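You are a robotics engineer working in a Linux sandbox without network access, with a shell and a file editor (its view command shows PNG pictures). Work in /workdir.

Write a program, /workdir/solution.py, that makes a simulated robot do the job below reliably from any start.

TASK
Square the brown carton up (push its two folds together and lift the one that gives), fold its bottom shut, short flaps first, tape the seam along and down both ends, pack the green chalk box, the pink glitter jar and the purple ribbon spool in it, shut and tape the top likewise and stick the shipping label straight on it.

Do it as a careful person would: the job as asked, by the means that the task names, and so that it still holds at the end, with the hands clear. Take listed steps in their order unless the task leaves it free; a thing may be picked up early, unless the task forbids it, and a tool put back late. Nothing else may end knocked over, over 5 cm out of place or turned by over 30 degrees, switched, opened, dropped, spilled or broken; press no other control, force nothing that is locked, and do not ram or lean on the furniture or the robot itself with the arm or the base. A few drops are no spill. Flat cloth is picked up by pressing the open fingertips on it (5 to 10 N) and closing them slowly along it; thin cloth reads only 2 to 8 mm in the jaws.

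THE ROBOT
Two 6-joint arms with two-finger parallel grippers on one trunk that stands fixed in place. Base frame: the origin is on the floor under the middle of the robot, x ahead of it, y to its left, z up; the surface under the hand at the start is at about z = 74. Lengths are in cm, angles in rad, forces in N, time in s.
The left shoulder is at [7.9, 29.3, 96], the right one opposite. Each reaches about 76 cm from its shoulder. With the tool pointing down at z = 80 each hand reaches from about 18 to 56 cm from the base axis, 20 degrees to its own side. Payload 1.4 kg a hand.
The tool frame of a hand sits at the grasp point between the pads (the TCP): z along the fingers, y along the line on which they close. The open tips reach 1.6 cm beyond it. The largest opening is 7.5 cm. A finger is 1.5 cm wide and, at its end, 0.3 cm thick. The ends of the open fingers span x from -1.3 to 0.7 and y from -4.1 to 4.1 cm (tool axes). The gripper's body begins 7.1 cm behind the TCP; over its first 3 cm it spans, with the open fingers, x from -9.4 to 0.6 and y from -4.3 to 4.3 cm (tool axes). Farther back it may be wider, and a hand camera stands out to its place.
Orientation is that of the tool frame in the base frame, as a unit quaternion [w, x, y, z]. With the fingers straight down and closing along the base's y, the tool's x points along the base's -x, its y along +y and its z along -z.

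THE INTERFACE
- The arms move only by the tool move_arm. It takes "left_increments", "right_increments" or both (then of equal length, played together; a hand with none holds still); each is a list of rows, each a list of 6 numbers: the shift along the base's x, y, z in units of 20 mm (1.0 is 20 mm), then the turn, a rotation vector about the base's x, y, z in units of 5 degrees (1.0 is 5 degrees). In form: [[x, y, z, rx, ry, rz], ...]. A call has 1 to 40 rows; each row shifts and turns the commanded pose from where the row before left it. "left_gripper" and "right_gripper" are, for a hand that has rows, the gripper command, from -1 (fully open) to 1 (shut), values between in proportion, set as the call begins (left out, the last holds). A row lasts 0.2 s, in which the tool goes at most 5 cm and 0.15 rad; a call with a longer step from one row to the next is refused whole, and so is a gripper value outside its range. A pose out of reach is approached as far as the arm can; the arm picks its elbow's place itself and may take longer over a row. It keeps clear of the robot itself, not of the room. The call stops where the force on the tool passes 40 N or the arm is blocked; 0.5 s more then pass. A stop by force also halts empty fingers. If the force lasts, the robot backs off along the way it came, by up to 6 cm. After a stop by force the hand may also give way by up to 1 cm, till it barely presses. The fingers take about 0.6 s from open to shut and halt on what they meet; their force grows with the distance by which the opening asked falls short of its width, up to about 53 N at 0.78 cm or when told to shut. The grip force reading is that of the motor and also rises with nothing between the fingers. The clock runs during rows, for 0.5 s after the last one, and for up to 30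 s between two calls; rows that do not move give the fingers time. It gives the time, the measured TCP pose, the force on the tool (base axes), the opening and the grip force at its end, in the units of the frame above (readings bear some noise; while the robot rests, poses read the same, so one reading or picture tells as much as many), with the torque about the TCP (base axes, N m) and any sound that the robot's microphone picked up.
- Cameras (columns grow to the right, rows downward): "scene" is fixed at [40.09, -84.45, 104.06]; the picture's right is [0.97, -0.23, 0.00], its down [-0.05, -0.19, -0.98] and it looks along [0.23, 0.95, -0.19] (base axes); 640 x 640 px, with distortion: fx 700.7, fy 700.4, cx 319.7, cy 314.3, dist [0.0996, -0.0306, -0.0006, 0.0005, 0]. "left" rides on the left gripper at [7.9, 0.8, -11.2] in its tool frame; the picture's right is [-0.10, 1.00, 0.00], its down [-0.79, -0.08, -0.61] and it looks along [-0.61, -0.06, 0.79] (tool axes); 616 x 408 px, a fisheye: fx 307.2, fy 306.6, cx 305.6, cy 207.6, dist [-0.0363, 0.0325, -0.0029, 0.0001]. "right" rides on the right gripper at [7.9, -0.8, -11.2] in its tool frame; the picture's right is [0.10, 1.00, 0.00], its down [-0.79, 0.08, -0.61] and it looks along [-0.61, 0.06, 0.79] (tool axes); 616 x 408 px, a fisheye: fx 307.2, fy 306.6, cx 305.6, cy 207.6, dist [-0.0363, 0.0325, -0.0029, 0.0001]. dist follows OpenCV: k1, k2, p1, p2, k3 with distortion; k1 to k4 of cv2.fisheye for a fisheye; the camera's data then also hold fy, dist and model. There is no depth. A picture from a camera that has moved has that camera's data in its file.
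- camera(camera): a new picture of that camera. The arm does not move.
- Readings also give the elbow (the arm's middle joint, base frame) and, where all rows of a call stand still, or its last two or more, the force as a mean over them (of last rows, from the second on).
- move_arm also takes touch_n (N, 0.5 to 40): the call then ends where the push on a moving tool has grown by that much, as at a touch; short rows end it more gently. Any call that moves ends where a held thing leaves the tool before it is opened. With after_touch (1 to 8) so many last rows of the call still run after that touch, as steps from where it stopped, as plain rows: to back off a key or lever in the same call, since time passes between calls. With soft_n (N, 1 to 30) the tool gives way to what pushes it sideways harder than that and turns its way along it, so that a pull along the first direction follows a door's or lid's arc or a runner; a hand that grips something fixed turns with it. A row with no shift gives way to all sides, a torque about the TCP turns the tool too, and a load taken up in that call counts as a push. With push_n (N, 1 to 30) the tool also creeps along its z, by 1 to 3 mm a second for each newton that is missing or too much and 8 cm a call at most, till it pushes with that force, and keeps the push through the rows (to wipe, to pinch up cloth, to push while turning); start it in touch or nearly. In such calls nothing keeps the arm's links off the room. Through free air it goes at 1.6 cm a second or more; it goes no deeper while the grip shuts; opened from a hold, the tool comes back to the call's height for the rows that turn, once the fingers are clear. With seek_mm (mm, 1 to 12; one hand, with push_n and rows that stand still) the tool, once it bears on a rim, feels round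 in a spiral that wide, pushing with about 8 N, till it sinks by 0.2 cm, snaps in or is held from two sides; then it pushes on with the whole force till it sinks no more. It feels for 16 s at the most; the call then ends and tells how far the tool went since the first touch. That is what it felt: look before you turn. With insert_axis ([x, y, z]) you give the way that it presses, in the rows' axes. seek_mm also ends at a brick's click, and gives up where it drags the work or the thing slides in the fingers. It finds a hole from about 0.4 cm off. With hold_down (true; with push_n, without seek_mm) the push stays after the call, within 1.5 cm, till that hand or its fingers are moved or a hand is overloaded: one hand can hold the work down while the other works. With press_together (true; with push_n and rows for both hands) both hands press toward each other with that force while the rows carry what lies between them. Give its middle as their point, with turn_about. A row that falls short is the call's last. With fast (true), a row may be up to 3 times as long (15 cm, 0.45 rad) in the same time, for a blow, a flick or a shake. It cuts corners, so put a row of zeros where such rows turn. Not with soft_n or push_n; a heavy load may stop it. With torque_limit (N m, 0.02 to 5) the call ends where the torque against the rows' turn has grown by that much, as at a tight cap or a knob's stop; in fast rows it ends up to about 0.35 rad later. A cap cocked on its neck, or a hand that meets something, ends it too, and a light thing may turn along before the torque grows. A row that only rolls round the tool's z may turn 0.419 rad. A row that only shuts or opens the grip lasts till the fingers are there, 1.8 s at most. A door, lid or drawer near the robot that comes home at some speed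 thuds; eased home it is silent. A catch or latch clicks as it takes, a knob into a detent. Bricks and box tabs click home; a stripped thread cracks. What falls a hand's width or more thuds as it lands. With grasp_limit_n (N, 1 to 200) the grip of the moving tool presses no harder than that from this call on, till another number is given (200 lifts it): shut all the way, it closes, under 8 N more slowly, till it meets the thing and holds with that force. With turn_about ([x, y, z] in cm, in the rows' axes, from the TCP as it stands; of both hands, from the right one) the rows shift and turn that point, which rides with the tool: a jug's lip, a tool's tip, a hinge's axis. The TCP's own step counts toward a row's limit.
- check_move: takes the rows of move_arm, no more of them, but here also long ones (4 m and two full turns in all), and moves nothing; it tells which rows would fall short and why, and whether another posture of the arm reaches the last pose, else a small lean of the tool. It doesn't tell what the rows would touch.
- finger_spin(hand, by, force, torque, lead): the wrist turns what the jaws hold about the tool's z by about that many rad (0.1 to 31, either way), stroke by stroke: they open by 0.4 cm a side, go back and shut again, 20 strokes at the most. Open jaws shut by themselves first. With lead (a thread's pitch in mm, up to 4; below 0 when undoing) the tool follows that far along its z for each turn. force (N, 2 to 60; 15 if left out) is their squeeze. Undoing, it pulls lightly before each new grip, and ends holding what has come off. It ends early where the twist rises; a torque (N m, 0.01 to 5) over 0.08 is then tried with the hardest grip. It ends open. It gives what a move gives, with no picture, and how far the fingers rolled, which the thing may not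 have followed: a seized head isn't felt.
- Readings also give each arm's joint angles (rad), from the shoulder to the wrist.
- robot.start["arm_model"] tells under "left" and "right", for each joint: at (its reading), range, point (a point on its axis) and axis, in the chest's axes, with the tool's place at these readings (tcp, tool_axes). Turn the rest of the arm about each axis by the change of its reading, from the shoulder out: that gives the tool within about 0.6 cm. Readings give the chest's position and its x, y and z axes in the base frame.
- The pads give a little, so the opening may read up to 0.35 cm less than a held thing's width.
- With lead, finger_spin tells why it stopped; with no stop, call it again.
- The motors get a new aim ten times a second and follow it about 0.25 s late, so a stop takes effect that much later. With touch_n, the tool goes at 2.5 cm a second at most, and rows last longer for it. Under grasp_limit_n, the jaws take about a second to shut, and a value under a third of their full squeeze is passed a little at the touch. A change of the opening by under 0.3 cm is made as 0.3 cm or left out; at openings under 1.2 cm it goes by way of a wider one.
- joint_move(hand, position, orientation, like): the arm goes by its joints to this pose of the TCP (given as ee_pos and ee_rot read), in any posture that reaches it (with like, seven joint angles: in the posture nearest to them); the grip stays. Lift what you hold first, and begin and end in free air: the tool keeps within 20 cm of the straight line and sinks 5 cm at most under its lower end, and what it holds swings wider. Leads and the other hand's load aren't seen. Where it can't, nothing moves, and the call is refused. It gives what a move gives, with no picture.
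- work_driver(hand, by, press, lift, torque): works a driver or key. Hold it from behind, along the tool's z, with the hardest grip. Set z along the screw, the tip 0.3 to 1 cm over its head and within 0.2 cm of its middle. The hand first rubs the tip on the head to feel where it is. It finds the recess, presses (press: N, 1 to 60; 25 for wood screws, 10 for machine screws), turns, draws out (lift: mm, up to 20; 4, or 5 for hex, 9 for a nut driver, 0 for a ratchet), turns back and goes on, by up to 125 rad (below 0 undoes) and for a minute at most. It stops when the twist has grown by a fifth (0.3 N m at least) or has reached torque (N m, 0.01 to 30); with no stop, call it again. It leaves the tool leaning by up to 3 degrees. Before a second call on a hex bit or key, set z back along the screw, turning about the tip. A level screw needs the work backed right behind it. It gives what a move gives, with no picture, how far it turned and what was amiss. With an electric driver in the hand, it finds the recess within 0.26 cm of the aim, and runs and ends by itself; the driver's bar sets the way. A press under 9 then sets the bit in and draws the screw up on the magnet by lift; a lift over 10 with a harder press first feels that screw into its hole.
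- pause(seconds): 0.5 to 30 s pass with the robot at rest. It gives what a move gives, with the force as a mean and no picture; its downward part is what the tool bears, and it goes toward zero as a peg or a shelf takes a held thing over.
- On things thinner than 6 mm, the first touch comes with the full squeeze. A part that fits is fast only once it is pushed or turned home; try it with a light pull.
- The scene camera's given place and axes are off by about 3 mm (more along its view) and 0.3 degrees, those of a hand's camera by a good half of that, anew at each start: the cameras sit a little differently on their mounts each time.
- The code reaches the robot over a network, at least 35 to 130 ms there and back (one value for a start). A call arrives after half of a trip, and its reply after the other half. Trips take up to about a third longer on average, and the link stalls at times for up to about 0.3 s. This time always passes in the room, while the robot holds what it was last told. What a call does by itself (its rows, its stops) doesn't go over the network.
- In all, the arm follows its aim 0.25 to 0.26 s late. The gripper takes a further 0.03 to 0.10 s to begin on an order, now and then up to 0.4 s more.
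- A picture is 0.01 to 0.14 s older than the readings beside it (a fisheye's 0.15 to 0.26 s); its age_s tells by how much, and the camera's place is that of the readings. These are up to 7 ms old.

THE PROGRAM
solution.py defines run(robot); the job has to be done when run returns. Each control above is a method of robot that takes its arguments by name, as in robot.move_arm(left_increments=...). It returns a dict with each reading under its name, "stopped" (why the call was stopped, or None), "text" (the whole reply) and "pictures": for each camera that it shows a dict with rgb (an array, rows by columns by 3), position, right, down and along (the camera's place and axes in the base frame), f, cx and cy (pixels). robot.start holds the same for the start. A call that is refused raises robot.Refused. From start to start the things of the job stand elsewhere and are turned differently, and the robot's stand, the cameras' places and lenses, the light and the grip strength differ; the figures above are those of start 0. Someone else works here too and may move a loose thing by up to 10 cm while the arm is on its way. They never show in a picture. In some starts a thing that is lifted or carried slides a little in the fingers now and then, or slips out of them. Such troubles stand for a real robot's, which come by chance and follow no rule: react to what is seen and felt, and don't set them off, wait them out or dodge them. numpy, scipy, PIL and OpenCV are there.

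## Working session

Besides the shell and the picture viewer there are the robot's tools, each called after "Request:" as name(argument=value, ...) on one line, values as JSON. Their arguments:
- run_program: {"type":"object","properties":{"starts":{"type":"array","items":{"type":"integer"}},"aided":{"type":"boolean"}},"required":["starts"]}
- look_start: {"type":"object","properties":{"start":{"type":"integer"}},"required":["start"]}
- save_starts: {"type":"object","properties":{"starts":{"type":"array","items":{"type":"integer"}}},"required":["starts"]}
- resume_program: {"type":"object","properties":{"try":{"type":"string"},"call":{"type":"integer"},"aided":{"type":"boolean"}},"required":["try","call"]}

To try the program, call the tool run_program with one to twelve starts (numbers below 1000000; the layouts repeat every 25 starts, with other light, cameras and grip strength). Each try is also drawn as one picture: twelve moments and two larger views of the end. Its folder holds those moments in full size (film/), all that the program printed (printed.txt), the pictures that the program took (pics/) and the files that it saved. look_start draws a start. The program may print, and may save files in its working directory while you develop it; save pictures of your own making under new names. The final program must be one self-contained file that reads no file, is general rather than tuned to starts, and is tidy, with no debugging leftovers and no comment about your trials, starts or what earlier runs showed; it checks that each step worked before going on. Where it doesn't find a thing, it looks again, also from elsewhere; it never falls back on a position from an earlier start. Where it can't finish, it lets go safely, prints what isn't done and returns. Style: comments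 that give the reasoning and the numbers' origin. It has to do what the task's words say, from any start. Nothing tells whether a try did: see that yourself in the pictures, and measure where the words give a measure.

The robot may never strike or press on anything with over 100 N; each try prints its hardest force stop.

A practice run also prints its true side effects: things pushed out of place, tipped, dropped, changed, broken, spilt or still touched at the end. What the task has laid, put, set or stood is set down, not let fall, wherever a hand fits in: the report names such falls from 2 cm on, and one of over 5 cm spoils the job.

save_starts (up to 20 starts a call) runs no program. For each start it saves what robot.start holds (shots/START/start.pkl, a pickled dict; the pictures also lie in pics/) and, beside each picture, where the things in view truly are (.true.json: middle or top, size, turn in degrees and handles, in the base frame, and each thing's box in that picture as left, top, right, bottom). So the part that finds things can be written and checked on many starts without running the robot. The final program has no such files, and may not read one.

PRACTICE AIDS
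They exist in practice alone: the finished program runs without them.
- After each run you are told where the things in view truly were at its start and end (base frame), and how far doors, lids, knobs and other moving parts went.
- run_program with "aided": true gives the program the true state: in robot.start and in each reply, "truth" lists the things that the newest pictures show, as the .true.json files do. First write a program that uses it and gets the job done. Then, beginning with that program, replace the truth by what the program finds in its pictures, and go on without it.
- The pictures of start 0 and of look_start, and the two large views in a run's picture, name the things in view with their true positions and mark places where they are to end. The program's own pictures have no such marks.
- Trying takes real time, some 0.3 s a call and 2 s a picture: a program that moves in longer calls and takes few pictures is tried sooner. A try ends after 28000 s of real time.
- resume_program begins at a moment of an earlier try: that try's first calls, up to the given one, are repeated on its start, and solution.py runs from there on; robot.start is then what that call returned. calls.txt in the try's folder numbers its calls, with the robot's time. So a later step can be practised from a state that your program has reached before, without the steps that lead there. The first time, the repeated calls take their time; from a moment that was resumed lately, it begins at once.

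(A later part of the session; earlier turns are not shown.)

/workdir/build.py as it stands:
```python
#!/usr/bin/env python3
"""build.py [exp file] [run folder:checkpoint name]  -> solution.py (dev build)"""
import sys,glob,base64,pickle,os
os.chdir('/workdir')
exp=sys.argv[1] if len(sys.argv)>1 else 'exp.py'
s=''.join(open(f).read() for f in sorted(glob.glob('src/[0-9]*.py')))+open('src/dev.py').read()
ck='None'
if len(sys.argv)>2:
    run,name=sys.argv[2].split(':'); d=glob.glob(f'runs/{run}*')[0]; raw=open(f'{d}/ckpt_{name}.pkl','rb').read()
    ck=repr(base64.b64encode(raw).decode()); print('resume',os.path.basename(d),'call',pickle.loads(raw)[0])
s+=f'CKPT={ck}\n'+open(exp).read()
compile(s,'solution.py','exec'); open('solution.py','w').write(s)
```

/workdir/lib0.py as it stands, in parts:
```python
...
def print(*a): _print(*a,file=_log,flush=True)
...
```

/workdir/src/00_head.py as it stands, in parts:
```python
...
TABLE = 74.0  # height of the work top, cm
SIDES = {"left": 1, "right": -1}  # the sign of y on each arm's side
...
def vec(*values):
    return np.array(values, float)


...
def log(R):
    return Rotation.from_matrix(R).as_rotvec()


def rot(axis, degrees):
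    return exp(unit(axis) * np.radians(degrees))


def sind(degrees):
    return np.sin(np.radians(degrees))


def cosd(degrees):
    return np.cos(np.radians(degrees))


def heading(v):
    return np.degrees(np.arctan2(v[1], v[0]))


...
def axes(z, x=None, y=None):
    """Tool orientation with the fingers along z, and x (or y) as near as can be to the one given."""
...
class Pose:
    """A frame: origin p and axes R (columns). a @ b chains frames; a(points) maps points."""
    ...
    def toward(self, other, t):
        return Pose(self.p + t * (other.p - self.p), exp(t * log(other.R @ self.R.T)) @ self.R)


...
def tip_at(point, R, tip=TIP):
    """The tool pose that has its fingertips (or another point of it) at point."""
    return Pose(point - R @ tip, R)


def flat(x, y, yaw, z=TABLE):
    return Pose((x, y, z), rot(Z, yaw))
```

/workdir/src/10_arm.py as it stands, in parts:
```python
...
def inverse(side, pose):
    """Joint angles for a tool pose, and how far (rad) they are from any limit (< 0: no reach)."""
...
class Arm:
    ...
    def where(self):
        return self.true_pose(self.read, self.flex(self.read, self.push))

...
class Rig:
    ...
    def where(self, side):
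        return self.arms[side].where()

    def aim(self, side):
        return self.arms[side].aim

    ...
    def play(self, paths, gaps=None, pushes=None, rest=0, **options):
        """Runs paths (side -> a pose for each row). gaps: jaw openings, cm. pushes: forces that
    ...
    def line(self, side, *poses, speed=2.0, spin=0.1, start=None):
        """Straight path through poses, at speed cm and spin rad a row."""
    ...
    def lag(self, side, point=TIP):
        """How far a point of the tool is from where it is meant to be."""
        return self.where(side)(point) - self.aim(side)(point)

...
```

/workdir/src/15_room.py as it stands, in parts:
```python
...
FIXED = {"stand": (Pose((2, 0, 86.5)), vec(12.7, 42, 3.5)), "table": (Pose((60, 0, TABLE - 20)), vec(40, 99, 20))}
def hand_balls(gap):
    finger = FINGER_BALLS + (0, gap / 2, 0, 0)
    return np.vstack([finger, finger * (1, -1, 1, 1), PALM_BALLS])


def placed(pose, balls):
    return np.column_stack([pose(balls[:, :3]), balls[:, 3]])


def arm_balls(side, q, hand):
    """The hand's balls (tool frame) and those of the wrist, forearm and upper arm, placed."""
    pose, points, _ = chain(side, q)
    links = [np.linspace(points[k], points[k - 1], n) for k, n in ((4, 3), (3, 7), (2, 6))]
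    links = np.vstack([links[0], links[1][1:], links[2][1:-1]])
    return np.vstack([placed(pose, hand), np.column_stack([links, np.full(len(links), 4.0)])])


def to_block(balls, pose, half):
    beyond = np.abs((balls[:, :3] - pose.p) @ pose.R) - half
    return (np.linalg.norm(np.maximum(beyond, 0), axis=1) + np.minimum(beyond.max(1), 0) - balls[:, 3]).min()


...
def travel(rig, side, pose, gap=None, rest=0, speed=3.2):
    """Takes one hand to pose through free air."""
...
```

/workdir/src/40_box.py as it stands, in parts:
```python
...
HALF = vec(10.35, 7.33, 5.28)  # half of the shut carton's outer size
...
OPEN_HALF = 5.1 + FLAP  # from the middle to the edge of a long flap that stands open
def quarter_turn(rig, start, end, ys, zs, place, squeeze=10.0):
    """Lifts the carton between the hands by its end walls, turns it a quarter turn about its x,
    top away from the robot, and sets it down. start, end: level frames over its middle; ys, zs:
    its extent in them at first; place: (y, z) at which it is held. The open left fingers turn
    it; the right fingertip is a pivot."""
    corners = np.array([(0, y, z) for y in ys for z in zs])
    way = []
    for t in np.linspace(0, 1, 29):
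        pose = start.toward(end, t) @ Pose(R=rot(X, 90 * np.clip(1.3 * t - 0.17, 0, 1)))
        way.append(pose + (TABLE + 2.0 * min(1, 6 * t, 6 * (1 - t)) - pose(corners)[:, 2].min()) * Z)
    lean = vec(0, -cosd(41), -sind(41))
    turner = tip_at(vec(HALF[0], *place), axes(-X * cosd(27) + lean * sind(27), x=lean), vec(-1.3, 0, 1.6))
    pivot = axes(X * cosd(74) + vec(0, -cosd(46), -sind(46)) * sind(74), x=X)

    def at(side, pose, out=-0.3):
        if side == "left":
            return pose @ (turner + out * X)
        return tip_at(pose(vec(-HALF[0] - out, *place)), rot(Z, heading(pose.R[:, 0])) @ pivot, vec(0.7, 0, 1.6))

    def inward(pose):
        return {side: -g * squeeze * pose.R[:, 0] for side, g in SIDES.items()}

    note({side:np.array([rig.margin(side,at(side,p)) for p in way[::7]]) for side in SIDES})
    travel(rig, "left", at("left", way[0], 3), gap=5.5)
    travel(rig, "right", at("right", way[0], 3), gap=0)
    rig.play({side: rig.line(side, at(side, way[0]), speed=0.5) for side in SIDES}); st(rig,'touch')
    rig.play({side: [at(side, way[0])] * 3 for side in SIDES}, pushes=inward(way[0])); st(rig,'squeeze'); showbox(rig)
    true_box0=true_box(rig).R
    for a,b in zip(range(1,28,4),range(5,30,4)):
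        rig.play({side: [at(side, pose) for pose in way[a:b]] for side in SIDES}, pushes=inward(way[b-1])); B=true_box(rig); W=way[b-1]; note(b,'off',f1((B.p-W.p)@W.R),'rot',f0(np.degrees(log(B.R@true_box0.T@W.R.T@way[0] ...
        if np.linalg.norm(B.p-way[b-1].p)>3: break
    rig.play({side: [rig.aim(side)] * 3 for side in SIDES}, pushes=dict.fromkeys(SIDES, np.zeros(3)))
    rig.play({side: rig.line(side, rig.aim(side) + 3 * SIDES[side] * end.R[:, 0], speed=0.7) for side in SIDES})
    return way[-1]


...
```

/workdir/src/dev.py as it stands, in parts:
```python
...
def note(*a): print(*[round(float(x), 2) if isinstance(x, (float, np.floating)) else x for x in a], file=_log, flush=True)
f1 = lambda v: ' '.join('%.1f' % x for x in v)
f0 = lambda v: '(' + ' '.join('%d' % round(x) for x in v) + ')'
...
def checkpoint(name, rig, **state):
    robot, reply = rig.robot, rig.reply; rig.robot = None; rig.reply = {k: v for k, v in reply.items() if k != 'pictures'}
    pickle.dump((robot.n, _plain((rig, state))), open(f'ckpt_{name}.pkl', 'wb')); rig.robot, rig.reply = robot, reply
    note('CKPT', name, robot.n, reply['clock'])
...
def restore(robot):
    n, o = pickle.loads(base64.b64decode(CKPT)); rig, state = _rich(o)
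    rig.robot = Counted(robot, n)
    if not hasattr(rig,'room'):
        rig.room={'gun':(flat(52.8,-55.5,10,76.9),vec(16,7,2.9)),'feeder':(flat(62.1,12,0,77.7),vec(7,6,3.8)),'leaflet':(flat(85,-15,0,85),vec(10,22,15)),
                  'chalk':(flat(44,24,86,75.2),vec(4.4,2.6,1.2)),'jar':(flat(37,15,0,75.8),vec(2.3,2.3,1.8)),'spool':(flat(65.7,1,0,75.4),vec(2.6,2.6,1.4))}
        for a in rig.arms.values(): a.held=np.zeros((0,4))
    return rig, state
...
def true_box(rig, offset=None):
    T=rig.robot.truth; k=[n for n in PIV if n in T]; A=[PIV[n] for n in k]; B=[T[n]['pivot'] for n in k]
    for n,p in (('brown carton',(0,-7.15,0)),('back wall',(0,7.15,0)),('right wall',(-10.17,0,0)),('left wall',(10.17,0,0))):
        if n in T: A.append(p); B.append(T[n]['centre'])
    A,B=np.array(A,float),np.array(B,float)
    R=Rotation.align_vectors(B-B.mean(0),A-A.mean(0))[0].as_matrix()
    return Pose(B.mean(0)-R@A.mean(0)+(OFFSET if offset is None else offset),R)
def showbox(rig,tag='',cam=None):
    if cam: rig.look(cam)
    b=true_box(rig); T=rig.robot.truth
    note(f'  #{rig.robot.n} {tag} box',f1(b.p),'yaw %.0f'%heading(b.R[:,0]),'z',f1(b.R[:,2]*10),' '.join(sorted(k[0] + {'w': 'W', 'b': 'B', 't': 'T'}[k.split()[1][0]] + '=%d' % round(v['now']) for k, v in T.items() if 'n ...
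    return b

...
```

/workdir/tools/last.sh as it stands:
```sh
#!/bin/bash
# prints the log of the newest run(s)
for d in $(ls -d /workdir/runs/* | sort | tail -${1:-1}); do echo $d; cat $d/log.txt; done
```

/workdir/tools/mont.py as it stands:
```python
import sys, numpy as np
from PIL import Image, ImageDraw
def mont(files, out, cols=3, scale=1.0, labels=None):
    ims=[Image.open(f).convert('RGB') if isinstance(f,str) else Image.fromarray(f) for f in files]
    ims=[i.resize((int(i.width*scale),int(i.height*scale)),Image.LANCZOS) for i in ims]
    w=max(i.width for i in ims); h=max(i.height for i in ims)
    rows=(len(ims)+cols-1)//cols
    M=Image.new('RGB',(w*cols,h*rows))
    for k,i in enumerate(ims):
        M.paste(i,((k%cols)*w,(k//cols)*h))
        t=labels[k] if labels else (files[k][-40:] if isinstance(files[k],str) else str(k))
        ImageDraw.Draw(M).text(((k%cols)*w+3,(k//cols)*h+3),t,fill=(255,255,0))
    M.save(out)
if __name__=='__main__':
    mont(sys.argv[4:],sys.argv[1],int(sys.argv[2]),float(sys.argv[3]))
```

```bash
cd /workdir
cat > /tmp/s1.py <<'E'
exec(open('/workdir/tools/dev.py').read())
import itertools
def clasp(side,splay,pitch,roll,y,z,gap):
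    g=SIDES[side]
    lean=vec(0,-cosd(pitch),-sind(pitch))
    R=axes(-g*X*cosd(splay)+lean*sind(splay),x=-g*X+1e-3*lean*-1)@rot(Z,roll)
    hb=hand_balls(gap); P=placed(Pose(R=R),hb)
    d=(g*P[:,0]-P[:,3]); k=d.argmin()
    tipb=hb[:,2]>0.5
    p=vec(g*(HALF[0]-d[tipb].min()),y,z)-(R@vec(0,0,1.6))*(0,1,1)
    return Pose(p,R), d[tipb].min()
def evaluate(side,h0,end,splay,pitch,roll,gap,A0=(48,-14),turn=90,y=0,z=1):
    G,_=clasp(side,splay,pitch,roll,y,z,gap)
    hb=hand_balls(gap); body=hb[hb[:,2]<-1]
    c=to_block(placed(G,body),Pose((0,0,-3.4)),vec(10.35,7.33,8.7))
    if c<0.3: return None
    corners=np.array([(0,a,b) for a in(-7.33,7.33) for b in(-12.1,5.28)])
    S=flat(*A0,h0); E=flat(*end); m=9; cl=9
    for t in np.linspace(0,1,7):
        P=S.toward(E,t)@Pose(R=rot(X,turn*t)); P=P+(TABLE+2*min(1,6*t,6*(1-t))-P(corners)[:,2].min())*Z
        q,mm=inverse(side,P@G); m=min(m,mm)
        if m<0.05: return None
        b=arm_balls(side,q,hb)[:-4]; cl=min(cl,*[to_block(b,*B) for B in FIXED.values()])
    if cl<1.0: return None
    return m,cl,c
for h0,end in ((132,(48,-14,132)),(132,(46,-10,110)),(132,(46,-6,90)),(132,(40,-6,90)),(132,(42,-14,132)),(95,(46,-10,95))):
    for side in SIDES:
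        res=[]
        for splay,pitch,roll in itertools.product(range(20,85,10),range(-30,60,10),range(0,360,45)):
            r=evaluate(side,h0,end,splay,pitch,roll,0)
            if r: res.append((round(r[0],2),round(r[1],1),round(r[2],1),splay,pitch,roll))
        res.sort(reverse=True); print(h0,end,side,len(res),res[:4])
E
python3 /tmp/s1.py
```

```text
132 (48, -14, 132) left 62 [(np.float64(0.82), np.float64(7.0), np.float64(0.7), 40, 40, 135), (np.float64(0.81), np.float64(6.9), np.float64(0.7), 40, 40, 180), (np.float64(0.77), np.float64(3.3), np.float64(0.7), 40, 50, 225), (np.float64(0.74), np.float64(7.0), np.float64(0.7), 40, 30, 135)]
132 (48, -14, 132) right 0 []
132 (46, -10, 110) left 72 [(np.float64(0.67), np.float64(6.0), np.float64(1.4), 40, 20, 90), (np.float64(0.64), np.float64(5.9), np.float64(1.0), 50, 30, 90), (np.float64(0.63), np.float64(5.8), np.float64(0.7), 40, 30, 180), (np.float64(0.63), np.float64(5.5), np.float64(0.7), 40, 20, 135)]
132 (46, -10, 110) right 4 [(np.float64(0.23), np.float64(7.0), np.float64(1.0), 70, 0, 0), (np.float64(0.17), np.float64(7.2), np.float64(0.5), 80, 0, 0), (np.float64(0.13), np.float64(4.9), np.float64(0.4), 70, 0, 315), (np.float64(0.06), np.float64(6.9), np.float64(1.5), 60, 0, 0)]
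132 (46, -6, 90) left 45 [(np.float64(0.5), np.float64(3.2), np.float64(0.7), 40, 20, 180), (np.float64(0.48), np.float64(4.0), np.float64(1.8), 40, 20, 45), (np.float64(0.46), np.float64(4.0), np.float64(1.3), 30, 20, 135), (np.float64(0.46), np.float64(2.5), np.float64(0.7), 40, 10, 135)]
132 (46, -6, 90) right 16 [(np.float64(0.36), np.float64(7.2), np.float64(0.5), 80, 10, 0), (np.float64(0.29), np.float64(7.0), np.float64(0.4), 70, 10, 315), (np.float64(0.27), np.float64(7.0), np.float64(1.0), 70, 10, 0), (np.float64(0.24), np.float64(4.9), np.float64(0.4), 70, 0, 315)]
132 (40, -6, 90) left 65 [(np.float64(0.61), np.float64(6.0), np.float64(1.4), 40, 20, 90), (np.float64(0.61), np.float64(5.5), np.float64(0.7), 40, 20, 135), (np.float64(0.59), np.float64(3.2), np.float64(0.7), 40, 20, 180), (np.float64(0.52), np.float64(5.8), np.float64(0.7), 40, 30, 180)]
132 (40, -6, 90) right 22 [(np.float64(0.37), np.float64(7.0), np.float64(1.0), 70, 20, 0), (np.float64(0.34), np.float64(7.2), np.float64(0.5), 80, 10, 0), (np.float64(0.3), np.float64(7.1), np.float64(0.5), 80, 20, 0), (np.float64(0.29), np.float64(7.0), np.float64(0.4), 70, 10, 315)]
132 (42, -14, 132) left 60 [(np.float64(0.8), np.float64(7.0), np.float64(0.7), 40, 40, 135), (np.float64(0.8), np.float64(6.9), np.float64(0.7), 40, 40, 180), (np.float64(0.78), np.float64(6.7), np.float64(0.7), 40, 50, 180), (np.float64(0.75), np.float64(3.3), np.float64(0.7), 40, 50, 225)]
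132 (42, -14, 132) right 1 [(np.float64(0.17), np.float64(7.2), np.float64(0.5), 80, 0, 0)]
95 (46, -10, 95) left 65 [(np.float64(0.54), np.float64(3.3), np.float64(1.8), 40, 30, 45), (np.float64(0.51), np.float64(6.0), np.float64(1.4), 40, 20, 90), (np.float64(0.5), np.float64(5.7), np.float64(1.4), 50, 20, 45), (np.float64(0.47), np.float64(6.7), np.float64(0.7), 40, 20, 135)]
95 (46, -10, 95) right 18 [(np.float64(0.28), np.float64(6.2), np.float64(1.9), 50, 10, 0), (np.float64(0.23), np.float64(4.3), np.float64(2.2), 40, 10, 0), (np.float64(0.19), np.float64(7.0), np.float64(0.4), 70, 10, 315), (np.float64(0.19), np.float64(6.9), np.float64(1.0), 60, 10, 315)]
```

```bash
cd /workdir; cat > /tmp/s2.py <<'E'
exec(open('/workdir/tools/dev.py').read())
corners=np.array([(0,a,b) for a in(-7.33,7.33) for b in(-12.1,5.28)])
def way(S,E):
    out=[]
    for t in np.linspace(0,1,9):
        P=S.toward(E,t)@Pose(R=rot(X,90*np.clip(1.3*t-.17,0,1))); out.append(P+(TABLE+2*min(1,6*t,6*(1-t))-P(corners)[:,2].min())*Z)
    return out
for end in ((45,-9,90),(46,-14,90),(44,-14,90),(44,-18,90),(42,-10,90)):
  W=way(flat(48.5,-13,135),flat(*end)); print(end)
  for pitch in (20,30,41):
    lean=vec(0,-cosd(pitch),-sind(pitch))
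    G=tip_at(vec(HALF[0],0,0),axes(-X*cosd(27)+lean*sind(27),x=lean),vec(-1.3,0,1.6))
    print(' L',pitch,np.array([inverse('left',P@G)[1] for P in W]), min(to_block(arm_balls('left',inverse('left',P@G)[0],hand_balls(5.5))[:-4],*B) for P in W for B in FIXED.values()).round(1))
  for pitch in (10,20):
    lean=vec(0,-cosd(pitch),-sind(pitch))
    G=tip_at(vec(-HALF[0],0,0),axes(X*cosd(72)+lean*sind(72),x=X),vec(.7,0,1.6))
    print(' R',pitch,np.array([inverse('right',P@G)[1] for P in W]), min(to_block(arm_balls('right',inverse('right',P@G)[0],hand_balls(5.5))[:-4],*B) for P in W for B in FIXED.values()).round(1))
E
python3 /tmp/s2.py
```

```text
(45, -9, 90)
 L 20 [0.31 0.26 0.5  0.63 0.69 0.81 0.69 0.49 0.43] 1.4
 L 30 [0.47 0.43 0.65 0.67 0.75 0.85 0.61 0.42 0.37] 2.9
 L 41 [0.61 0.58 0.68 0.72 0.83 0.74 0.51 0.34 0.32] 3.3
 R 10 [0.29 0.37 0.57 0.78 0.95 0.81 0.58 0.38 0.48] 6.3
 R 20 [0.39 0.46 0.67 0.88 0.78 0.53 0.3  0.09 0.21] 5.9
(46, -14, 90)
 L 20 [0.31 0.28 0.53 0.7  0.78 0.91 0.75 0.54 0.46] 1.4
 L 30 [0.47 0.44 0.67 0.74 0.83 0.91 0.66 0.46 0.39] 2.9
 L 41 [0.61 0.6  0.73 0.79 0.9  0.79 0.56 0.37 0.32] 3.3
 R 10 [0.29 0.36 0.55 0.75 0.94 0.75 0.51 0.31 0.4 ] 6.3
 R 20 [0.39 0.45 0.65 0.86 0.73 0.47 0.23 0.01 0.12] 5.9
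(44, -14, 90)
 L 20 [0.31 0.28 0.52 0.68 0.74 0.86 0.77 0.55 0.47] 1.4
 L 30 [0.47 0.44 0.67 0.72 0.8  0.92 0.67 0.47 0.4 ] 2.9
 L 41 [0.61 0.6  0.71 0.76 0.86 0.8  0.57 0.38 0.32] 3.3
 R 10 [0.29 0.36 0.54 0.75 0.94 0.77 0.55 0.37 0.46] 6.3
 R 20 [0.39 0.45 0.65 0.86 0.75 0.5  0.28 0.09 0.2 ] 5.9
(44, -18, 90)
 L 20 [0.31 0.29 0.54 0.73 0.8  0.92 0.82 0.6  0.51] 1.4
 L 30 [0.47 0.45 0.68 0.76 0.85 0.97 0.72 0.51 0.43] 2.9
 L 41 [0.61 0.61 0.75 0.81 0.91 0.85 0.61 0.41 0.34] 3.3
 R 10 [0.29 0.35 0.53 0.73 0.92 0.73 0.51 0.33 0.41] 6.3
 R 20 [0.39 0.44 0.64 0.84 0.71 0.47 0.25 0.05 0.15] 5.9
(42, -10, 90)
 L 20 [0.31 0.26 0.5  0.61 0.65 0.75 0.73 0.52 0.44] 1.4
 L 30 [0.47 0.43 0.64 0.65 0.71 0.83 0.63 0.44 0.38] 2.9
 L 41 [0.61 0.58 0.67 0.7  0.78 0.77 0.53 0.35 0.31] 3.3
 R 10 [0.29 0.37 0.56 0.77 0.96 0.83 0.62 0.45 0.51] 6.3
 R 20 [0.39 0.45 0.67 0.87 0.8  0.57 0.36 0.19 0.3 ] 5.9
```

```bash
cd /workdir; python3 - <<'E'
s=open('src/40_box.py').read()
a=s.index("    lean = vec(0, -cosd(41), -sind(41))"); b=s.index("    def inward(pose):")
s=s[:a]+'''    lean = vec(0, -cosd(35), -sind(35))
    clasp = {"left": tip_at(vec(HALF[0], *place), axes(-X * cosd(27) + lean * sind(27), x=lean), vec(-1.3, 0, 1.6)),
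             "right": tip_at(vec(-HALF[0], *place), axes(X * cosd(72) + vec(0, -cosd(12), -sind(12)) * sind(72), x=X), vec(0.7, 0, 1.6))}

    def at(side, pose, out=-0.3):
        return pose @ (clasp[side] + SIDES[side] * out * X)

'''+s[b:]
s=s.replace("log(B.R@true_box0.T@W.R.T@way[0].R))@W.R)","log(B.R@true_box0.T@way[0].R@W.R.T))@W.R)")
open('src/40_box.py','w').write(s)
E
cat > exp.py <<'E'
def experiment(robot):
    rig,S=restore(robot)
    b=showbox(rig,'','scene'); A=flat(*b.p[:2],heading(b.R[:,0]),b.p[2])
    rig.room['carton']=(A+-3.4*Z,vec(HALF[0],HALF[1],8.7))
    quarter_turn(rig,A,flat(45,-14,90),(-HALF[1],HALF[1]),(-OPEN_HALF,HALF[2]),(0,-0.5))
    showbox(rig,'','scene')
    checkpoint('lying',rig,**S)
E
./build.py exp.py 046:taped
```

```text
resume 046_start8 call 182
```

Request:
resume_program(try="046_start8", call=182, aided=true)

```text
start 8: the program ran to its end; ended at 382 s after 10 calls; force stops 0; side effects: none; picture: runs/052_start8/film.png
truly, at the start (base frame, cm): brown carton middle [47.0, -15.0, 74.2], turned -90.0 degrees; green chalk box middle [43.2, 24.5, 75.2], turned 86.0 degrees; brown carton inside top [42.5, -15.0, 81.3], turned -90.0 degrees; pink glitter jar middle [36.2, 15.4, 75.8], turned -156.0 degrees; purple ribbon spool middle [64.9, 1.5, 75.4], turned -24.0 degrees; shipping label middle [58.8, 12.5, 81.5], turned -90.0 degrees; brown carton left bottom flap middle [38.8, -12.0, 74.8], turned to 0.0 degrees (shut 90.0, open 0.0); brown carton front bottom flap middle [38.4, -15.0, 74.2], turned to 0.0 degrees (shut 90.0, open 0.0); brown carton left wall middle [47.0, -12.0, 74.8], turned to 2.0 degrees (shut 90.0, open 0.0); brown carton back bottom flap middle [38.4, -29.0, 75.1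], turned to 0.0 degrees (shut 90.0, open 0.0); brown carton back wall middle [47.0, -29.0, 75.1], turned to 178.0 degrees (shut 90.0, open 0.0); brown carton left top flap middle [55.2, -12.0, 74.8], turned to 0.0 degrees (shut 90.0, open 0.0); label feeder middle [62.1, 12.5, 77.7], turned -90.0 degrees; brown carton front top flap middle [55.6, -15.0, 74.2], turned to 0.0 degrees (shut 90.0, open 0.0); brown carton back top flap middle [55.6, -29.0, 75.1], turned to 0.0 degrees (shut 90.0, open 0.0)
truly, at the end (base frame, cm): brown carton middle [40.2, -17.9, 86.1], turned -49.0 degrees; green chalk box middle [43.2, 24.5, 75.2], turned 86.0 degrees; brown carton inside top [45.6, -13.1, 90.6], turned -49.0 degrees; pink glitter jar middle [36.2, 15.4, 75.8], turned -156.0 degrees; purple ribbon spool middle [64.9, 1.5, 75.4], turned -24.0 degrees; shipping label middle [58.8, 12.5, 81.5], turned -90.0 degrees; brown carton left wall middle [39.1, -5.7, 86.1], turned to 87.3 degrees (shut 90.0, open 0.0); brown carton right wall middle [52.6, -21.0, 86.1], turned to 87.3 degrees (shut 90.0, open 0.0); brown carton right bottom flap middle [50.3, -18.3, 90.8], turned to 90.2 degrees (shut 90.0, open 0.0); brown carton left bottom flap middle [41.3, -8.5, 90.8], turned to 90.0 degrees (shut 90.0, open 0.0); brown carton left top flap middle [39.4, -6.0, 77.9], turned to 6.2 degrees (shut 90.0, open 0.0); brown carton right top flap middle [52.5, -21.0, 77.9], turned to -0.0 degrees (shut 90.0, open 0.0); brown carton front bottom flap middle [42.9, -15.5, 91.2], turned to 90.3 degrees (shut 90.0, open 0.0); brown carton back bottom flap middle [48.7, -11.2, 91.2], turned to 90.3 degrees (shut 90.0, open 0.0); brown carton back wall middle [51.4, -8.9, 86.1], turned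 to 92.7 degrees (shut 90.0, open 0.0); brown carton back top flap middle [51.4, -8.9, 77.5], turned to 1.2 degrees (shut 90.0, open 0.0)
truly, parts that move: brown carton left bottom flap turns from 90 (shut) to 0 (open) degrees: 0 at the start, 0 to 90 on the way, 90 at the end; brown carton front bottom flap turns from 90 (shut) to 0 (open) degrees: 0 at the start, 0 to 90.3 on the way, 90.3 at the end; brown carton left wall turns from 90 (shut) to 0 (open) degrees: 2 at the start, 2 to 87.3 on the way, 87.3 at the end; brown carton back bottom flap turns from 90 (shut) to 0 (open) degrees: 0 at the start, 0 to 90.3 on the way, 90.3 at the end; brown carton back wall turns from 90 (shut) to 0 (open) degrees: 178 at the start, 92.7 to 178 on the way, 92.7 at the end; brown carton left top flap turns from 90 (shut) to 0 (open) degrees: 0 at the start, 0 to 6.2 on the way, 6.2 at the end; brown carton front top flap turns from 90 (shut) to 0 (open) degrees: 0 at the start, 0 to 1.2 on the way, 1.2 at the end; brown carton back top flap turns from 90 (shut) to 0 (open) degrees: 0 at the start, 0 to 1.6 on the way, 1.2 at the end
```

```bash
cd /workdir; tools/last.sh | cut -c1-250
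```

```text
/workdir/runs/052_start8
  #183  box 48.5 -13.0 86.1 yaw 139 z 0.0 -0.0 -10.0 bB=90 bT=2 fB=90 lB=90 lT=6 rB=90 rW=87
{'left': array([0.69, 0.76, 0.85, 0.64, 0.36]), 'right': array([0.22, 0.49, 0.9 , 0.44, 0.35])}
#186 touch l tip 40.9 -5.0 84.6 lag -0.2 0.4 -0.3 (-1 -1 1) F (-4 4 3) g 5.53
#186 touch r tip 57.0 -20.3 85.0 lag 0.2 -0.3 -0.5 (0 0 -1) F (5 -2 -3) g 0.0
#187 squeeze l tip 40.8 -5.0 84.3 lag -0.3 0.3 -0.7 (0 0 0) F (-9 9 -1) g 5.54
#187 squeeze r tip 57.0 -20.4 85.2 lag 0.2 -0.5 -0.4 (0 1 -1) F (12 -8 -1) g 0.0
  #187  box 48.3 -12.5 86.4 yaw 141 z 0.2 -0.2 -10.0 bB=90 bT=2 fB=90 fT=1 lB=90 lT=6 rB=90 rW=87
5 off 0.6 -0.0 -0.2 rot (0 0 0) [('0.5 -0.1 -1.0', '(4 2 -7)'), ('-0.1 0.1 -0.4', '(-8 1 -1)')] tips ['10.1 -1.4 3.5', '9.9 1.9 -1.2'] -10.7 -0.5 0.9
9 off 0.1 -0.1 -3.8 rot (-18 -1 4) [('0.2 0.4 0.0', '(8 0 -3)'), ('-0.6 0.1 -0.2', '(-10 1 -2)')] tips ['10.2 -0.9 -1.5', '9.9 3.7 -5.0'] -10.8 -0.0 -2.9
  #192  box 46.6 -13.8 86.1 yaw 130 z -0.0 -0.0 -10.0 bB=90 bT=1 fB=90 fT=1 lB=90 lT=6 rB=90 rW=87
CKPT lying 192 381.8
```

```bash
cd /workdir; cat > exp.py <<'E'
def experiment(robot):
    rig,S=restore(robot)
    lean = vec(0, -cosd(35), -sind(35)); place=(0,-0.5)
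    clasp = {"left": tip_at(vec(HALF[0], *place), axes(-X * cosd(27) + lean * sind(27), x=lean), vec(-1.3, 0, 1.6)),
             "right": tip_at(vec(-HALF[0], *place), axes(X * cosd(72) + vec(0, -cosd(12), -sind(12)) * sind(72), x=X), vec(0.7, 0, 1.6))}
    def at(side, pose, out=-0.3): return pose @ (clasp[side] + SIDES[side] * out * X)
    for kind,sq in (('lift',10),('turn',10),('turn',20)):
        b=showbox(rig,kind,'scene'); A=flat(*b.p[:2],heading(b.R[:,0]),b.p[2]); 
        if b.R[2,2]>-0.9: break
        rig.room['carton']=(A+-3.4*Z,vec(HALF[0],HALF[1],8.7))
        travel(rig, "left", at("left", A, 3), gap=5.5); travel(rig, "right", at("right", A, 3), gap=0)
        rig.play({side: rig.line(side, at(side, A), speed=0.5) for side in SIDES})
        rig.play({side: [at(side, A)] * 3 for side in SIDES}, pushes={side: -g * sq * A.R[:, 0] for side, g in SIDES.items()})
        way=[A+h*Z for h in (1,2,2,2,3,4,5,6,3,0)] if kind=='lift' else [A+h*Z for h in (1,2)]+[(A+2*Z)@Pose(R=rot(X,a)) for a in (2,4,6,9,12,6,0)]+[A]
        for W in way:
            rig.play({s:[at(s,W)] for s in SIDES}); B=true_box(rig)
            note('%.1f'%(W.p[2]-A.p[2]),'off',f1((B.p-W.p)@W.R),'rot',f0(np.degrees(log(B.R@b.R.T@A.R@W.R.T))@W.R),[(f1(rig.lag(s)@A.R),f0(rig.reply[s+'_wrist_force']@A.R)) for s in SIDES])
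        rig.play({side: [rig.aim(side)] * 3 for side in SIDES}, pushes=dict.fromkeys(SIDES, np.zeros(3)))
        rig.play({side: rig.line(side, at(side,A,3), speed=0.7) for side in SIDES})
E
./build.py exp.py 046:taped
```

```text
resume 046_start8 call 182
```

Request:
resume_program(try="046_start8", call=182, aided=true)

```text
start 8: the program ran to its end; ended at 419 s after 51 calls; force stops 0; side effects: none; picture: runs/053_start8/film.png
truly, at the start (base frame, cm): brown carton middle [47.0, -15.0, 74.2], turned -90.0 degrees; green chalk box middle [43.2, 24.5, 75.2], turned 86.0 degrees; brown carton inside top [42.5, -15.0, 81.3], turned -90.0 degrees; pink glitter jar middle [36.2, 15.4, 75.8], turned -156.0 degrees; purple ribbon spool middle [64.9, 1.5, 75.4], turned -24.0 degrees; shipping label middle [58.8, 12.5, 81.5], turned -90.0 degrees; brown carton left bottom flap middle [38.8, -12.0, 74.8], turned to 0.0 degrees (shut 90.0, open 0.0); brown carton front bottom flap middle [38.4, -15.0, 74.2], turned to 0.0 degrees (shut 90.0, open 0.0); brown carton left wall middle [47.0, -12.0, 74.8], turned to 2.0 degrees (shut 90.0, open 0.0); brown carton back bottom flap middle [38.4, -29.0, 75.1], turned to 0.0 degrees (shut 90.0, open 0.0); brown carton back wall middle [47.0, -29.0, 75.1], turned to 178.0 degrees (shut 90.0, open 0.0); brown carton left top flap middle [55.2, -12.0, 74.8], turned to 0.0 degrees (shut 90.0, open 0.0); label feeder middle [62.1, 12.5, 77.7], turned -90.0 degrees; brown carton front top flap middle [55.6, -15.0, 74.2], turned to 0.0 degrees (shut 90.0, open 0.0); brown carton back top flap middle [55.6, -29.0, 75.1], turned to 0.0 degrees (shut 90.0, open 0.0)
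truly, at the end (base frame, cm): brown carton middle [44.0, -18.3, 86.1], turned -25.0 degrees; green chalk box middle [43.2, 24.5, 75.2], turned 86.0 degrees; brown carton inside top [47.0, -11.8, 90.6], turned -25.0 degrees; pink glitter jar middle [36.2, 15.4, 75.8], turned -156.0 degrees; purple ribbon spool middle [64.9, 1.5, 75.4], turned -24.0 degrees; shipping label middle [58.8, 12.5, 81.5], turned -90.0 degrees; brown carton right wall middle [56.5, -16.3, 86.1], turned to 87.2 degrees (shut 90.0, open 0.0); brown carton left wall middle [38.1, -7.6, 86.1], turned to 87.2 degrees (shut 90.0, open 0.0); brown carton left top flap middle [38.5, -7.7, 77.9], turned to 6.2 degrees (shut 90.0, open 0.0); brown carton right top flap middle [56.5, -16.3, 77.9], turned to -0.0 degrees (shut 90.0, open 0.0); brown carton right bottom flap middle [53.4, -14.6, 90.8], turned to 90.3 degrees (shut 90.0, open 0.0); brown carton left bottom flap middle [41.3, -9.2, 90.8], turned to 89.9 degrees (shut 90.0, open 0.0); brown carton front bottom flap middle [45.5, -15.0, 91.2], turned to 90.2 degrees (shut 90.0, open 0.0); brown carton back bottom flap middle [49.2, -8.8, 91.2], turned to 90.1 degrees (shut 90.0, open 0.0); brown carton back wall middle [50.7, -5.6, 86.1], turned to 92.8 degrees (shut 90.0, open 0.0); brown carton front top flap middle [44.0, -18.2, 77.5], turned to 1.1 degrees (shut 90.0, open 0.0)
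truly, parts that move: brown carton left bottom flap turns from 90 (shut) to 0 (open) degrees: 0 at the start, 0 to 90 on the way, 89.9 at the end; brown carton front bottom flap turns from 90 (shut) to 0 (open) degrees: 0 at the start, 0 to 90.3 on the way, 90.2 at the end; brown carton left wall turns from 90 (shut) to 0 (open) degrees: 2 at the start, 2 to 87.3 on the way, 87.2 at the end; brown carton back bottom flap turns from 90 (shut) to 0 (open) degrees: 0 at the start, 0 to 90.3 on the way, 90.1 at the end; brown carton back wall turns from 90 (shut) to 0 (open) degrees: 178 at the start, 92.7 to 178 on the way, 92.8 at the end; brown carton left top flap turns from 90 (shut) to 0 (open) degrees: 0 at the start, 0 to 6.2 on the way, 6.2 at the end; brown carton front top flap turns from 90 (shut) to 0 (open) degrees: 0 at the start, 0 to 2.3 on the way, 1.1 at the end; brown carton back top flap turns from 90 (shut) to 0 (open) degrees: 0 at the start, 0 to 2.9 on the way, 1.4 at the end
```

```bash
cd /workdir; tools/last.sh | cut -c1-250
```

```text
/workdir/runs/053_start8
  #183 lift box 48.5 -13.0 86.1 yaw 139 z 0.0 -0.0 -10.0 bB=90 bT=2 fB=90 lB=90 lT=6 rB=90 rW=87
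1.0 off 0.6 -0.0 -0.4 rot (-1 2 0) [('0.5 -0.1 -1.3', '(7 1 -3)'), ('-0.3 0.3 -0.5', '(-13 -2 -2)')]
2.0 off 0.5 -0.1 -0.3 rot (-1 2 1) [('0.5 -0.2 -1.1', '(9 1 -6)'), ('-0.4 0.2 -0.2', '(-15 -1 -2)')]
2.0 off 0.5 -0.1 -0.3 rot (-1 2 1) [('0.5 -0.2 -1.2', '(9 1 -5)'), ('-0.4 0.2 -0.3', '(-12 -1 -2)')]
2.0 off 0.5 -0.1 -0.3 rot (-1 2 1) [('0.5 -0.2 -1.2', '(9 0 -5)'), ('-0.4 0.2 -0.3', '(-14 -1 -2)')]
3.0 off 0.6 -0.0 -0.4 rot (-1 2 0) [('0.5 -0.2 -1.2', '(12 -1 -3)'), ('-0.3 0.3 -0.4', '(-8 -1 -1)')]
4.0 off 0.5 -0.1 -0.2 rot (-1 2 1) [('0.4 -0.2 -1.1', '(10 0 -4)'), ('-0.4 0.0 0.1', '(-14 -1 -1)')]
5.0 off 0.6 -0.1 -0.2 rot (-1 2 1) [('0.5 -0.2 -1.2', '(10 -1 -4)'), ('-0.3 0.0 0.2', '(-13 -2 -2)')]
6.0 off 0.6 -0.1 -0.4 rot (-1 2 1) [('0.6 -0.2 -1.2', '(11 -1 -4)'), ('-0.3 0.1 -0.0', '(-9 0 -2)')]
3.0 off 0.5 -0.1 0.2 rot (-1 2 1) [('0.4 -0.2 -0.7', '(9 2 2)'), ('-0.4 -0.0 0.4', '(-10 1 4)')]
0.0 off 0.6 -0.3 0.3 rot (0 1 1) [('0.5 -0.2 -0.6', '(12 2 4)'), ('-0.4 0.0 0.1', '(-10 1 2)')]
  #200 turn box 48.5 -12.2 86.1 yaw 141 z -0.0 -0.0 -10.0 bB=90 bT=1 fB=90 fT=1 lB=90 lT=6 rB=90 rW=87
1.0 off 0.6 -0.1 -0.4 rot (-1 2 0) [('0.6 -0.2 -1.3', '(6 2 -8)'), ('-0.3 0.4 -0.7', '(-8 -1 -2)')]
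2.0 off 0.6 -0.1 -0.2 rot (-1 2 1) [('0.5 -0.2 -1.1', '(8 2 -4)'), ('-0.4 0.2 -0.3', '(-17 -3 -3)')]
2.0 off 0.6 -0.3 0.1 rot (-1 2 1) [('0.5 -0.2 -0.9', '(8 1 -3)'), ('-0.3 0.2 -0.3', '(-7 1 0)')]
2.0 off 0.5 -0.2 0.0 rot (0 1 2) [('0.5 -0.1 -0.9', '(7 1 -4)'), ('-0.3 0.0 -0.1', '(-7 0 0)')]
2.0 off 0.5 -0.2 0.1 rot (0 2 2) [('0.4 -0.0 -0.9', '(7 2 -3)'), ('-0.3 0.1 0.1', '(-8 0 -2)')]
2.0 off 0.5 -0.3 0.0 rot (-1 2 2) [('0.5 -0.0 -0.9', '(5 2 -6)'), ('-0.3 0.1 -0.1', '(-9 -1 0)')]
2.0 off 0.3 0.5 -1.9 rot (-12 1 3) [('0.3 0.2 -0.5', '(9 1 0)'), ('-0.5 0.1 -0.2', '(-3 2 1)')]
2.0 off 0.2 0.7 -1.7 rot (-9 0 5) [('0.1 0.4 0.0', '(17 -1 3)'), ('-0.5 -0.3 -0.0', '(-17 -4 -2)')]
2.0 off -0.0 0.8 -1.5 rot (-4 0 6) [('-0.1 0.8 0.3', '(12 -1 3)'), ('-0.7 -0.2 0.1', '(-8 0 1)')]
0.0 off -0.2 0.5 -0.0 rot (0 0 7) [('-0.3 0.8 1.7', '(17 -1 7)'), ('-1.0 -0.0 0.0', '(-10 0 2)')]
  #217 turn box 48.3 -12.7 86.1 yaw 148 z -0.0 -0.0 -10.0 bB=90 bT=1 fB=90 fT=2 lB=90 lT=6 rB=90 rW=87
1.0 off 0.3 -0.0 0.1 rot (-1 2 2) [('0.4 -0.0 -1.1', '(19 2 -4)'), ('-0.8 0.3 -0.6', '(-21 -2 -1)')]
2.0 off 0.2 -0.1 0.5 rot (0 2 2) [('0.2 0.1 -0.8', '(18 1 -6)'), ('-0.9 0.0 0.0', '(-24 -1 -2)')]
2.0 off 0.3 -0.0 0.6 rot (0 3 2) [('0.3 0.1 -0.8', '(18 2 -5)'), ('-0.7 0.1 0.4', '(-12 0 3)')]
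2.0 off 0.3 0.0 0.3 rot (0 1 3) [('0.3 0.3 -0.8', '(14 5 -5)'), ('-0.7 0.1 -0.3', '(-22 -2 -1)')]
2.0 off 0.2 0.1 0.5 rot (0 1 4) [('0.2 0.5 -0.6', '(14 6 -4)'), ('-0.8 -0.0 -0.1', '(-13 0 1)')]
2.0 off -0.0 0.4 0.4 rot (1 0 5) [('0.0 1.0 -0.3', '(18 5 -4)'), ('-1.0 0.1 -0.4', '(-16 -2 -1)')]
2.0 off -0.3 0.6 0.6 rot (2 -2 9) [('-0.3 1.7 0.4', '(16 6 -2)'), ('-1.2 -0.0 -0.9', '(-23 -2 -2)')]
2.0 off -0.3 1.3 0.8 rot (5 -8 15) [('-0.7 3.1 1.6', '(27 -1 4)'), ('-0.9 -0.5 -1.6', '(-27 -6 -4)')]
2.0 off -0.4 1.4 0.9 rot (6 -8 15) [('-0.7 3.5 1.3', '(25 1 4)'), ('-0.9 -0.6 -1.3', '(-27 -5 -4)')]
0.0 off -0.4 1.4 1.6 rot (4 -7 15) [('-0.8 3.6 2.0', '(23 1 5)'), ('-1.0 -0.6 -0.5', '(-21 -3 2)')]
```

```bash
cd /workdir; cat > exp.py <<'E'
def experiment(robot):
    rig,S=restore(robot); W0=flat(48,-13,132)
    lean = vec(0, -cosd(35), -sind(35))
    def at(side, pose, out=-0.3): return pose @ (clasp[side] + SIDES[side] * out * X)
    for kind,sq,gap,z in (('carry',10,5.5,-.5),('back',10,5.5,-.5),('turn',10,0,-.5),('turn',10,5.5,-2.5),('turn',6,5.5,-.5),('turn',10,5.5,2)):
        place=(0,z)
        clasp = {"left": tip_at(vec(HALF[0], *place), axes(-X * cosd(27) + lean * sind(27), x=lean), vec(-1.3, 0, 1.6)),
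             "right": tip_at(vec(-HALF[0], *place), axes(X * cosd(72) + vec(0, -cosd(12), -sind(12)) * sind(72), x=X), vec(0.7, 0, 1.6))}
        b=showbox(rig,str((kind,sq,gap,z)),'scene'); A=flat(*b.p[:2],heading(b.R[:,0]),b.p[2]); 
        if b.R[2,2]>-0.9: break
        rig.room['carton']=(A+-3.4*Z,vec(HALF[0],HALF[1],8.7))
        travel(rig, "left", at("left", A, 3), gap=gap); travel(rig, "right", at("right", A, 3), gap=0)
        rig.play({side: rig.line(side, at(side, A), speed=0.5) for side in SIDES})
        rig.play({side: [at(side, A)] * 3 for side in SIDES}, pushes={side: -g * sq * A.R[:, 0] for side, g in SIDES.items()})
        U=flat(48,-13,132,A.p[2]); W=A
        way=[A+3.5*Z,U+3.5*Z]+([U@Pose((0,y,3.5)) for y in (2,4,0,-3,0)] if kind=='carry' else [(U+3.5*Z)@Pose(R=rot(X,a*(-1 if kind=='back' else 1))) for a in (5,10,15,20,25,10,0)])+[U]
        for k,N in enumerate(way):
            rig.play({s:[at(s,W.toward(N,t)) for t in (.33,.67,1)] for s in SIDES}, pushes={side: -g * sq * N.R[:, 0] for side, g in SIDES.items()}); W=N; B=true_box(rig)
            note(k,'off',f1((B.p-W.p)@W.R),'rot',f0(np.degrees(log(B.R@b.R.T@A.R@W.R.T))@W.R),*[f1(rig.lag(s)@A.R)+f0(np.degrees(log(rig.where(s).R@rig.aim(s).R.T))@W.R)+f0(rig.reply[s+'_wrist_force']@A.R) for s in SIDES])
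            if B.p[2]<86.4 and 0<k<len(way)-1: break
        rig.play({side: [rig.aim(side)] * 3 for side in SIDES}, pushes=dict.fromkeys(SIDES, np.zeros(3)))
        rig.play({side: rig.line(side, at(side,W,3), speed=0.7) for side in SIDES})
E
./build.py exp.py 046:taped
```

```text
resume 046_start8 call 182
```

Request:
resume_program(try="046_start8", call=182, aided=true)

```text
start 8: the program ran to its end; ended at 439 s after 58 calls; force stops 0; side effects: none; picture: runs/054_start8/film.png
truly, at the start (base frame, cm): brown carton middle [47.0, -15.0, 74.2], turned -90.0 degrees; green chalk box middle [43.2, 24.5, 75.2], turned 86.0 degrees; brown carton inside top [42.5, -15.0, 81.3], turned -90.0 degrees; pink glitter jar middle [36.2, 15.4, 75.8], turned -156.0 degrees; purple ribbon spool middle [64.9, 1.5, 75.4], turned -24.0 degrees; shipping label middle [58.8, 12.5, 81.5], turned -90.0 degrees; brown carton left bottom flap middle [38.8, -12.0, 74.8], turned to 0.0 degrees (shut 90.0, open 0.0); brown carton front bottom flap middle [38.4, -15.0, 74.2], turned to 0.0 degrees (shut 90.0, open 0.0); brown carton left wall middle [47.0, -12.0, 74.8], turned to 2.0 degrees (shut 90.0, open 0.0); brown carton back bottom flap middle [38.4, -29.0, 75.1], turned to 0.0 degrees (shut 90.0, open 0.0); brown carton back wall middle [47.0, -29.0, 75.1], turned to 178.0 degrees (shut 90.0, open 0.0); brown carton left top flap middle [55.2, -12.0, 74.8], turned to 0.0 degrees (shut 90.0, open 0.0); label feeder middle [62.1, 12.5, 77.7], turned -90.0 degrees; brown carton front top flap middle [55.6, -15.0, 74.2], turned to 0.0 degrees (shut 90.0, open 0.0); brown carton back top flap middle [55.6, -29.0, 75.1], turned to 0.0 degrees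 (shut 90.0, open 0.0)
truly, at the end (base frame, cm): brown carton middle [52.4, -6.5, 88.5], turned -42.0 degrees; green chalk box middle [43.2, 24.5, 75.2], turned 86.0 degrees; brown carton inside top [55.4, -3.2, 81.4], turned -42.0 degrees; pink glitter jar middle [36.2, 15.4, 75.8], turned -156.0 degrees; purple ribbon spool middle [64.9, 1.5, 75.4], turned -24.0 degrees; shipping label middle [58.8, 12.5, 81.5], turned -90.0 degrees; brown carton left top flap middle [39.8, -6.2, 81.4], turned to 6.7 degrees (shut 90.0, open 0.0); brown carton right top flap middle [54.4, -19.5, 81.4], turned to 3.7 degrees (shut 90.0, open 0.0); brown carton left wall middle [45.1, 0.2, 81.3], turned to 87.3 degrees (shut 90.0, open 0.0); brown carton right wall middle [60.1, -13.6, 81.3], turned to 87.3 degrees (shut 90.0, open 0.0); brown carton front top flap middle [46.5, -12.9, 88.5], turned to 0.9 degrees (shut 90.0, open 0.0); brown carton left bottom flap middle [50.9, 1.2, 81.5], turned to 89.8 degrees (shut 90.0, open 0.0); brown carton right bottom flap middle [60.6, -7.7, 81.2], turned to 89.8 degrees (shut 90.0, open 0.0); brown carton back top flap middle [47.0, -13.3, 74.2], turned to 1.1 degrees (shut 90.0, open 0.0); brown carton front bottom flap middle [55.8, -2.8, 85.0], turned to 90.2 degrees (shut 90.0, open 0.0); brown carton back wall middle [52.8, -6.9, 74.2], turned to 92.7 degrees (shut 90.0, open 0.0)
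truly, parts that move: brown carton left bottom flap turns from 90 (shut) to 0 (open) degrees: 0 at the start, 0 to 90 on the way, 89.8 at the end; brown carton front bottom flap turns from 90 (shut) to 0 (open) degrees: 0 at the start, 0 to 90.3 on the way, 90.2 at the end; brown carton left wall turns from 90 (shut) to 0 (open) degrees: 2 at the start, 2 to 87.3 on the way, 87.3 at the end; brown carton back bottom flap turns from 90 (shut) to 0 (open) degrees: 0 at the start, 0 to 90.3 on the way, 90 at the end; brown carton back wall turns from 90 (shut) to 0 (open) degrees: 178 at the start, 92.7 to 178 on the way, 92.7 at the end; brown carton left top flap turns from 90 (shut) to 0 (open) degrees: 0 at the start, 0 to 12.4 on the way, 6.7 at the end; brown carton front top flap turns from 90 (shut) to 0 (open) degrees: 0 at the start, 0 to 1.6 on the way, 0.9 at the end; brown carton back top flap turns from 90 (shut) to 0 (open) degrees: 0 at the start, 0 to 1.6 on the way, 1.1 at the end
```

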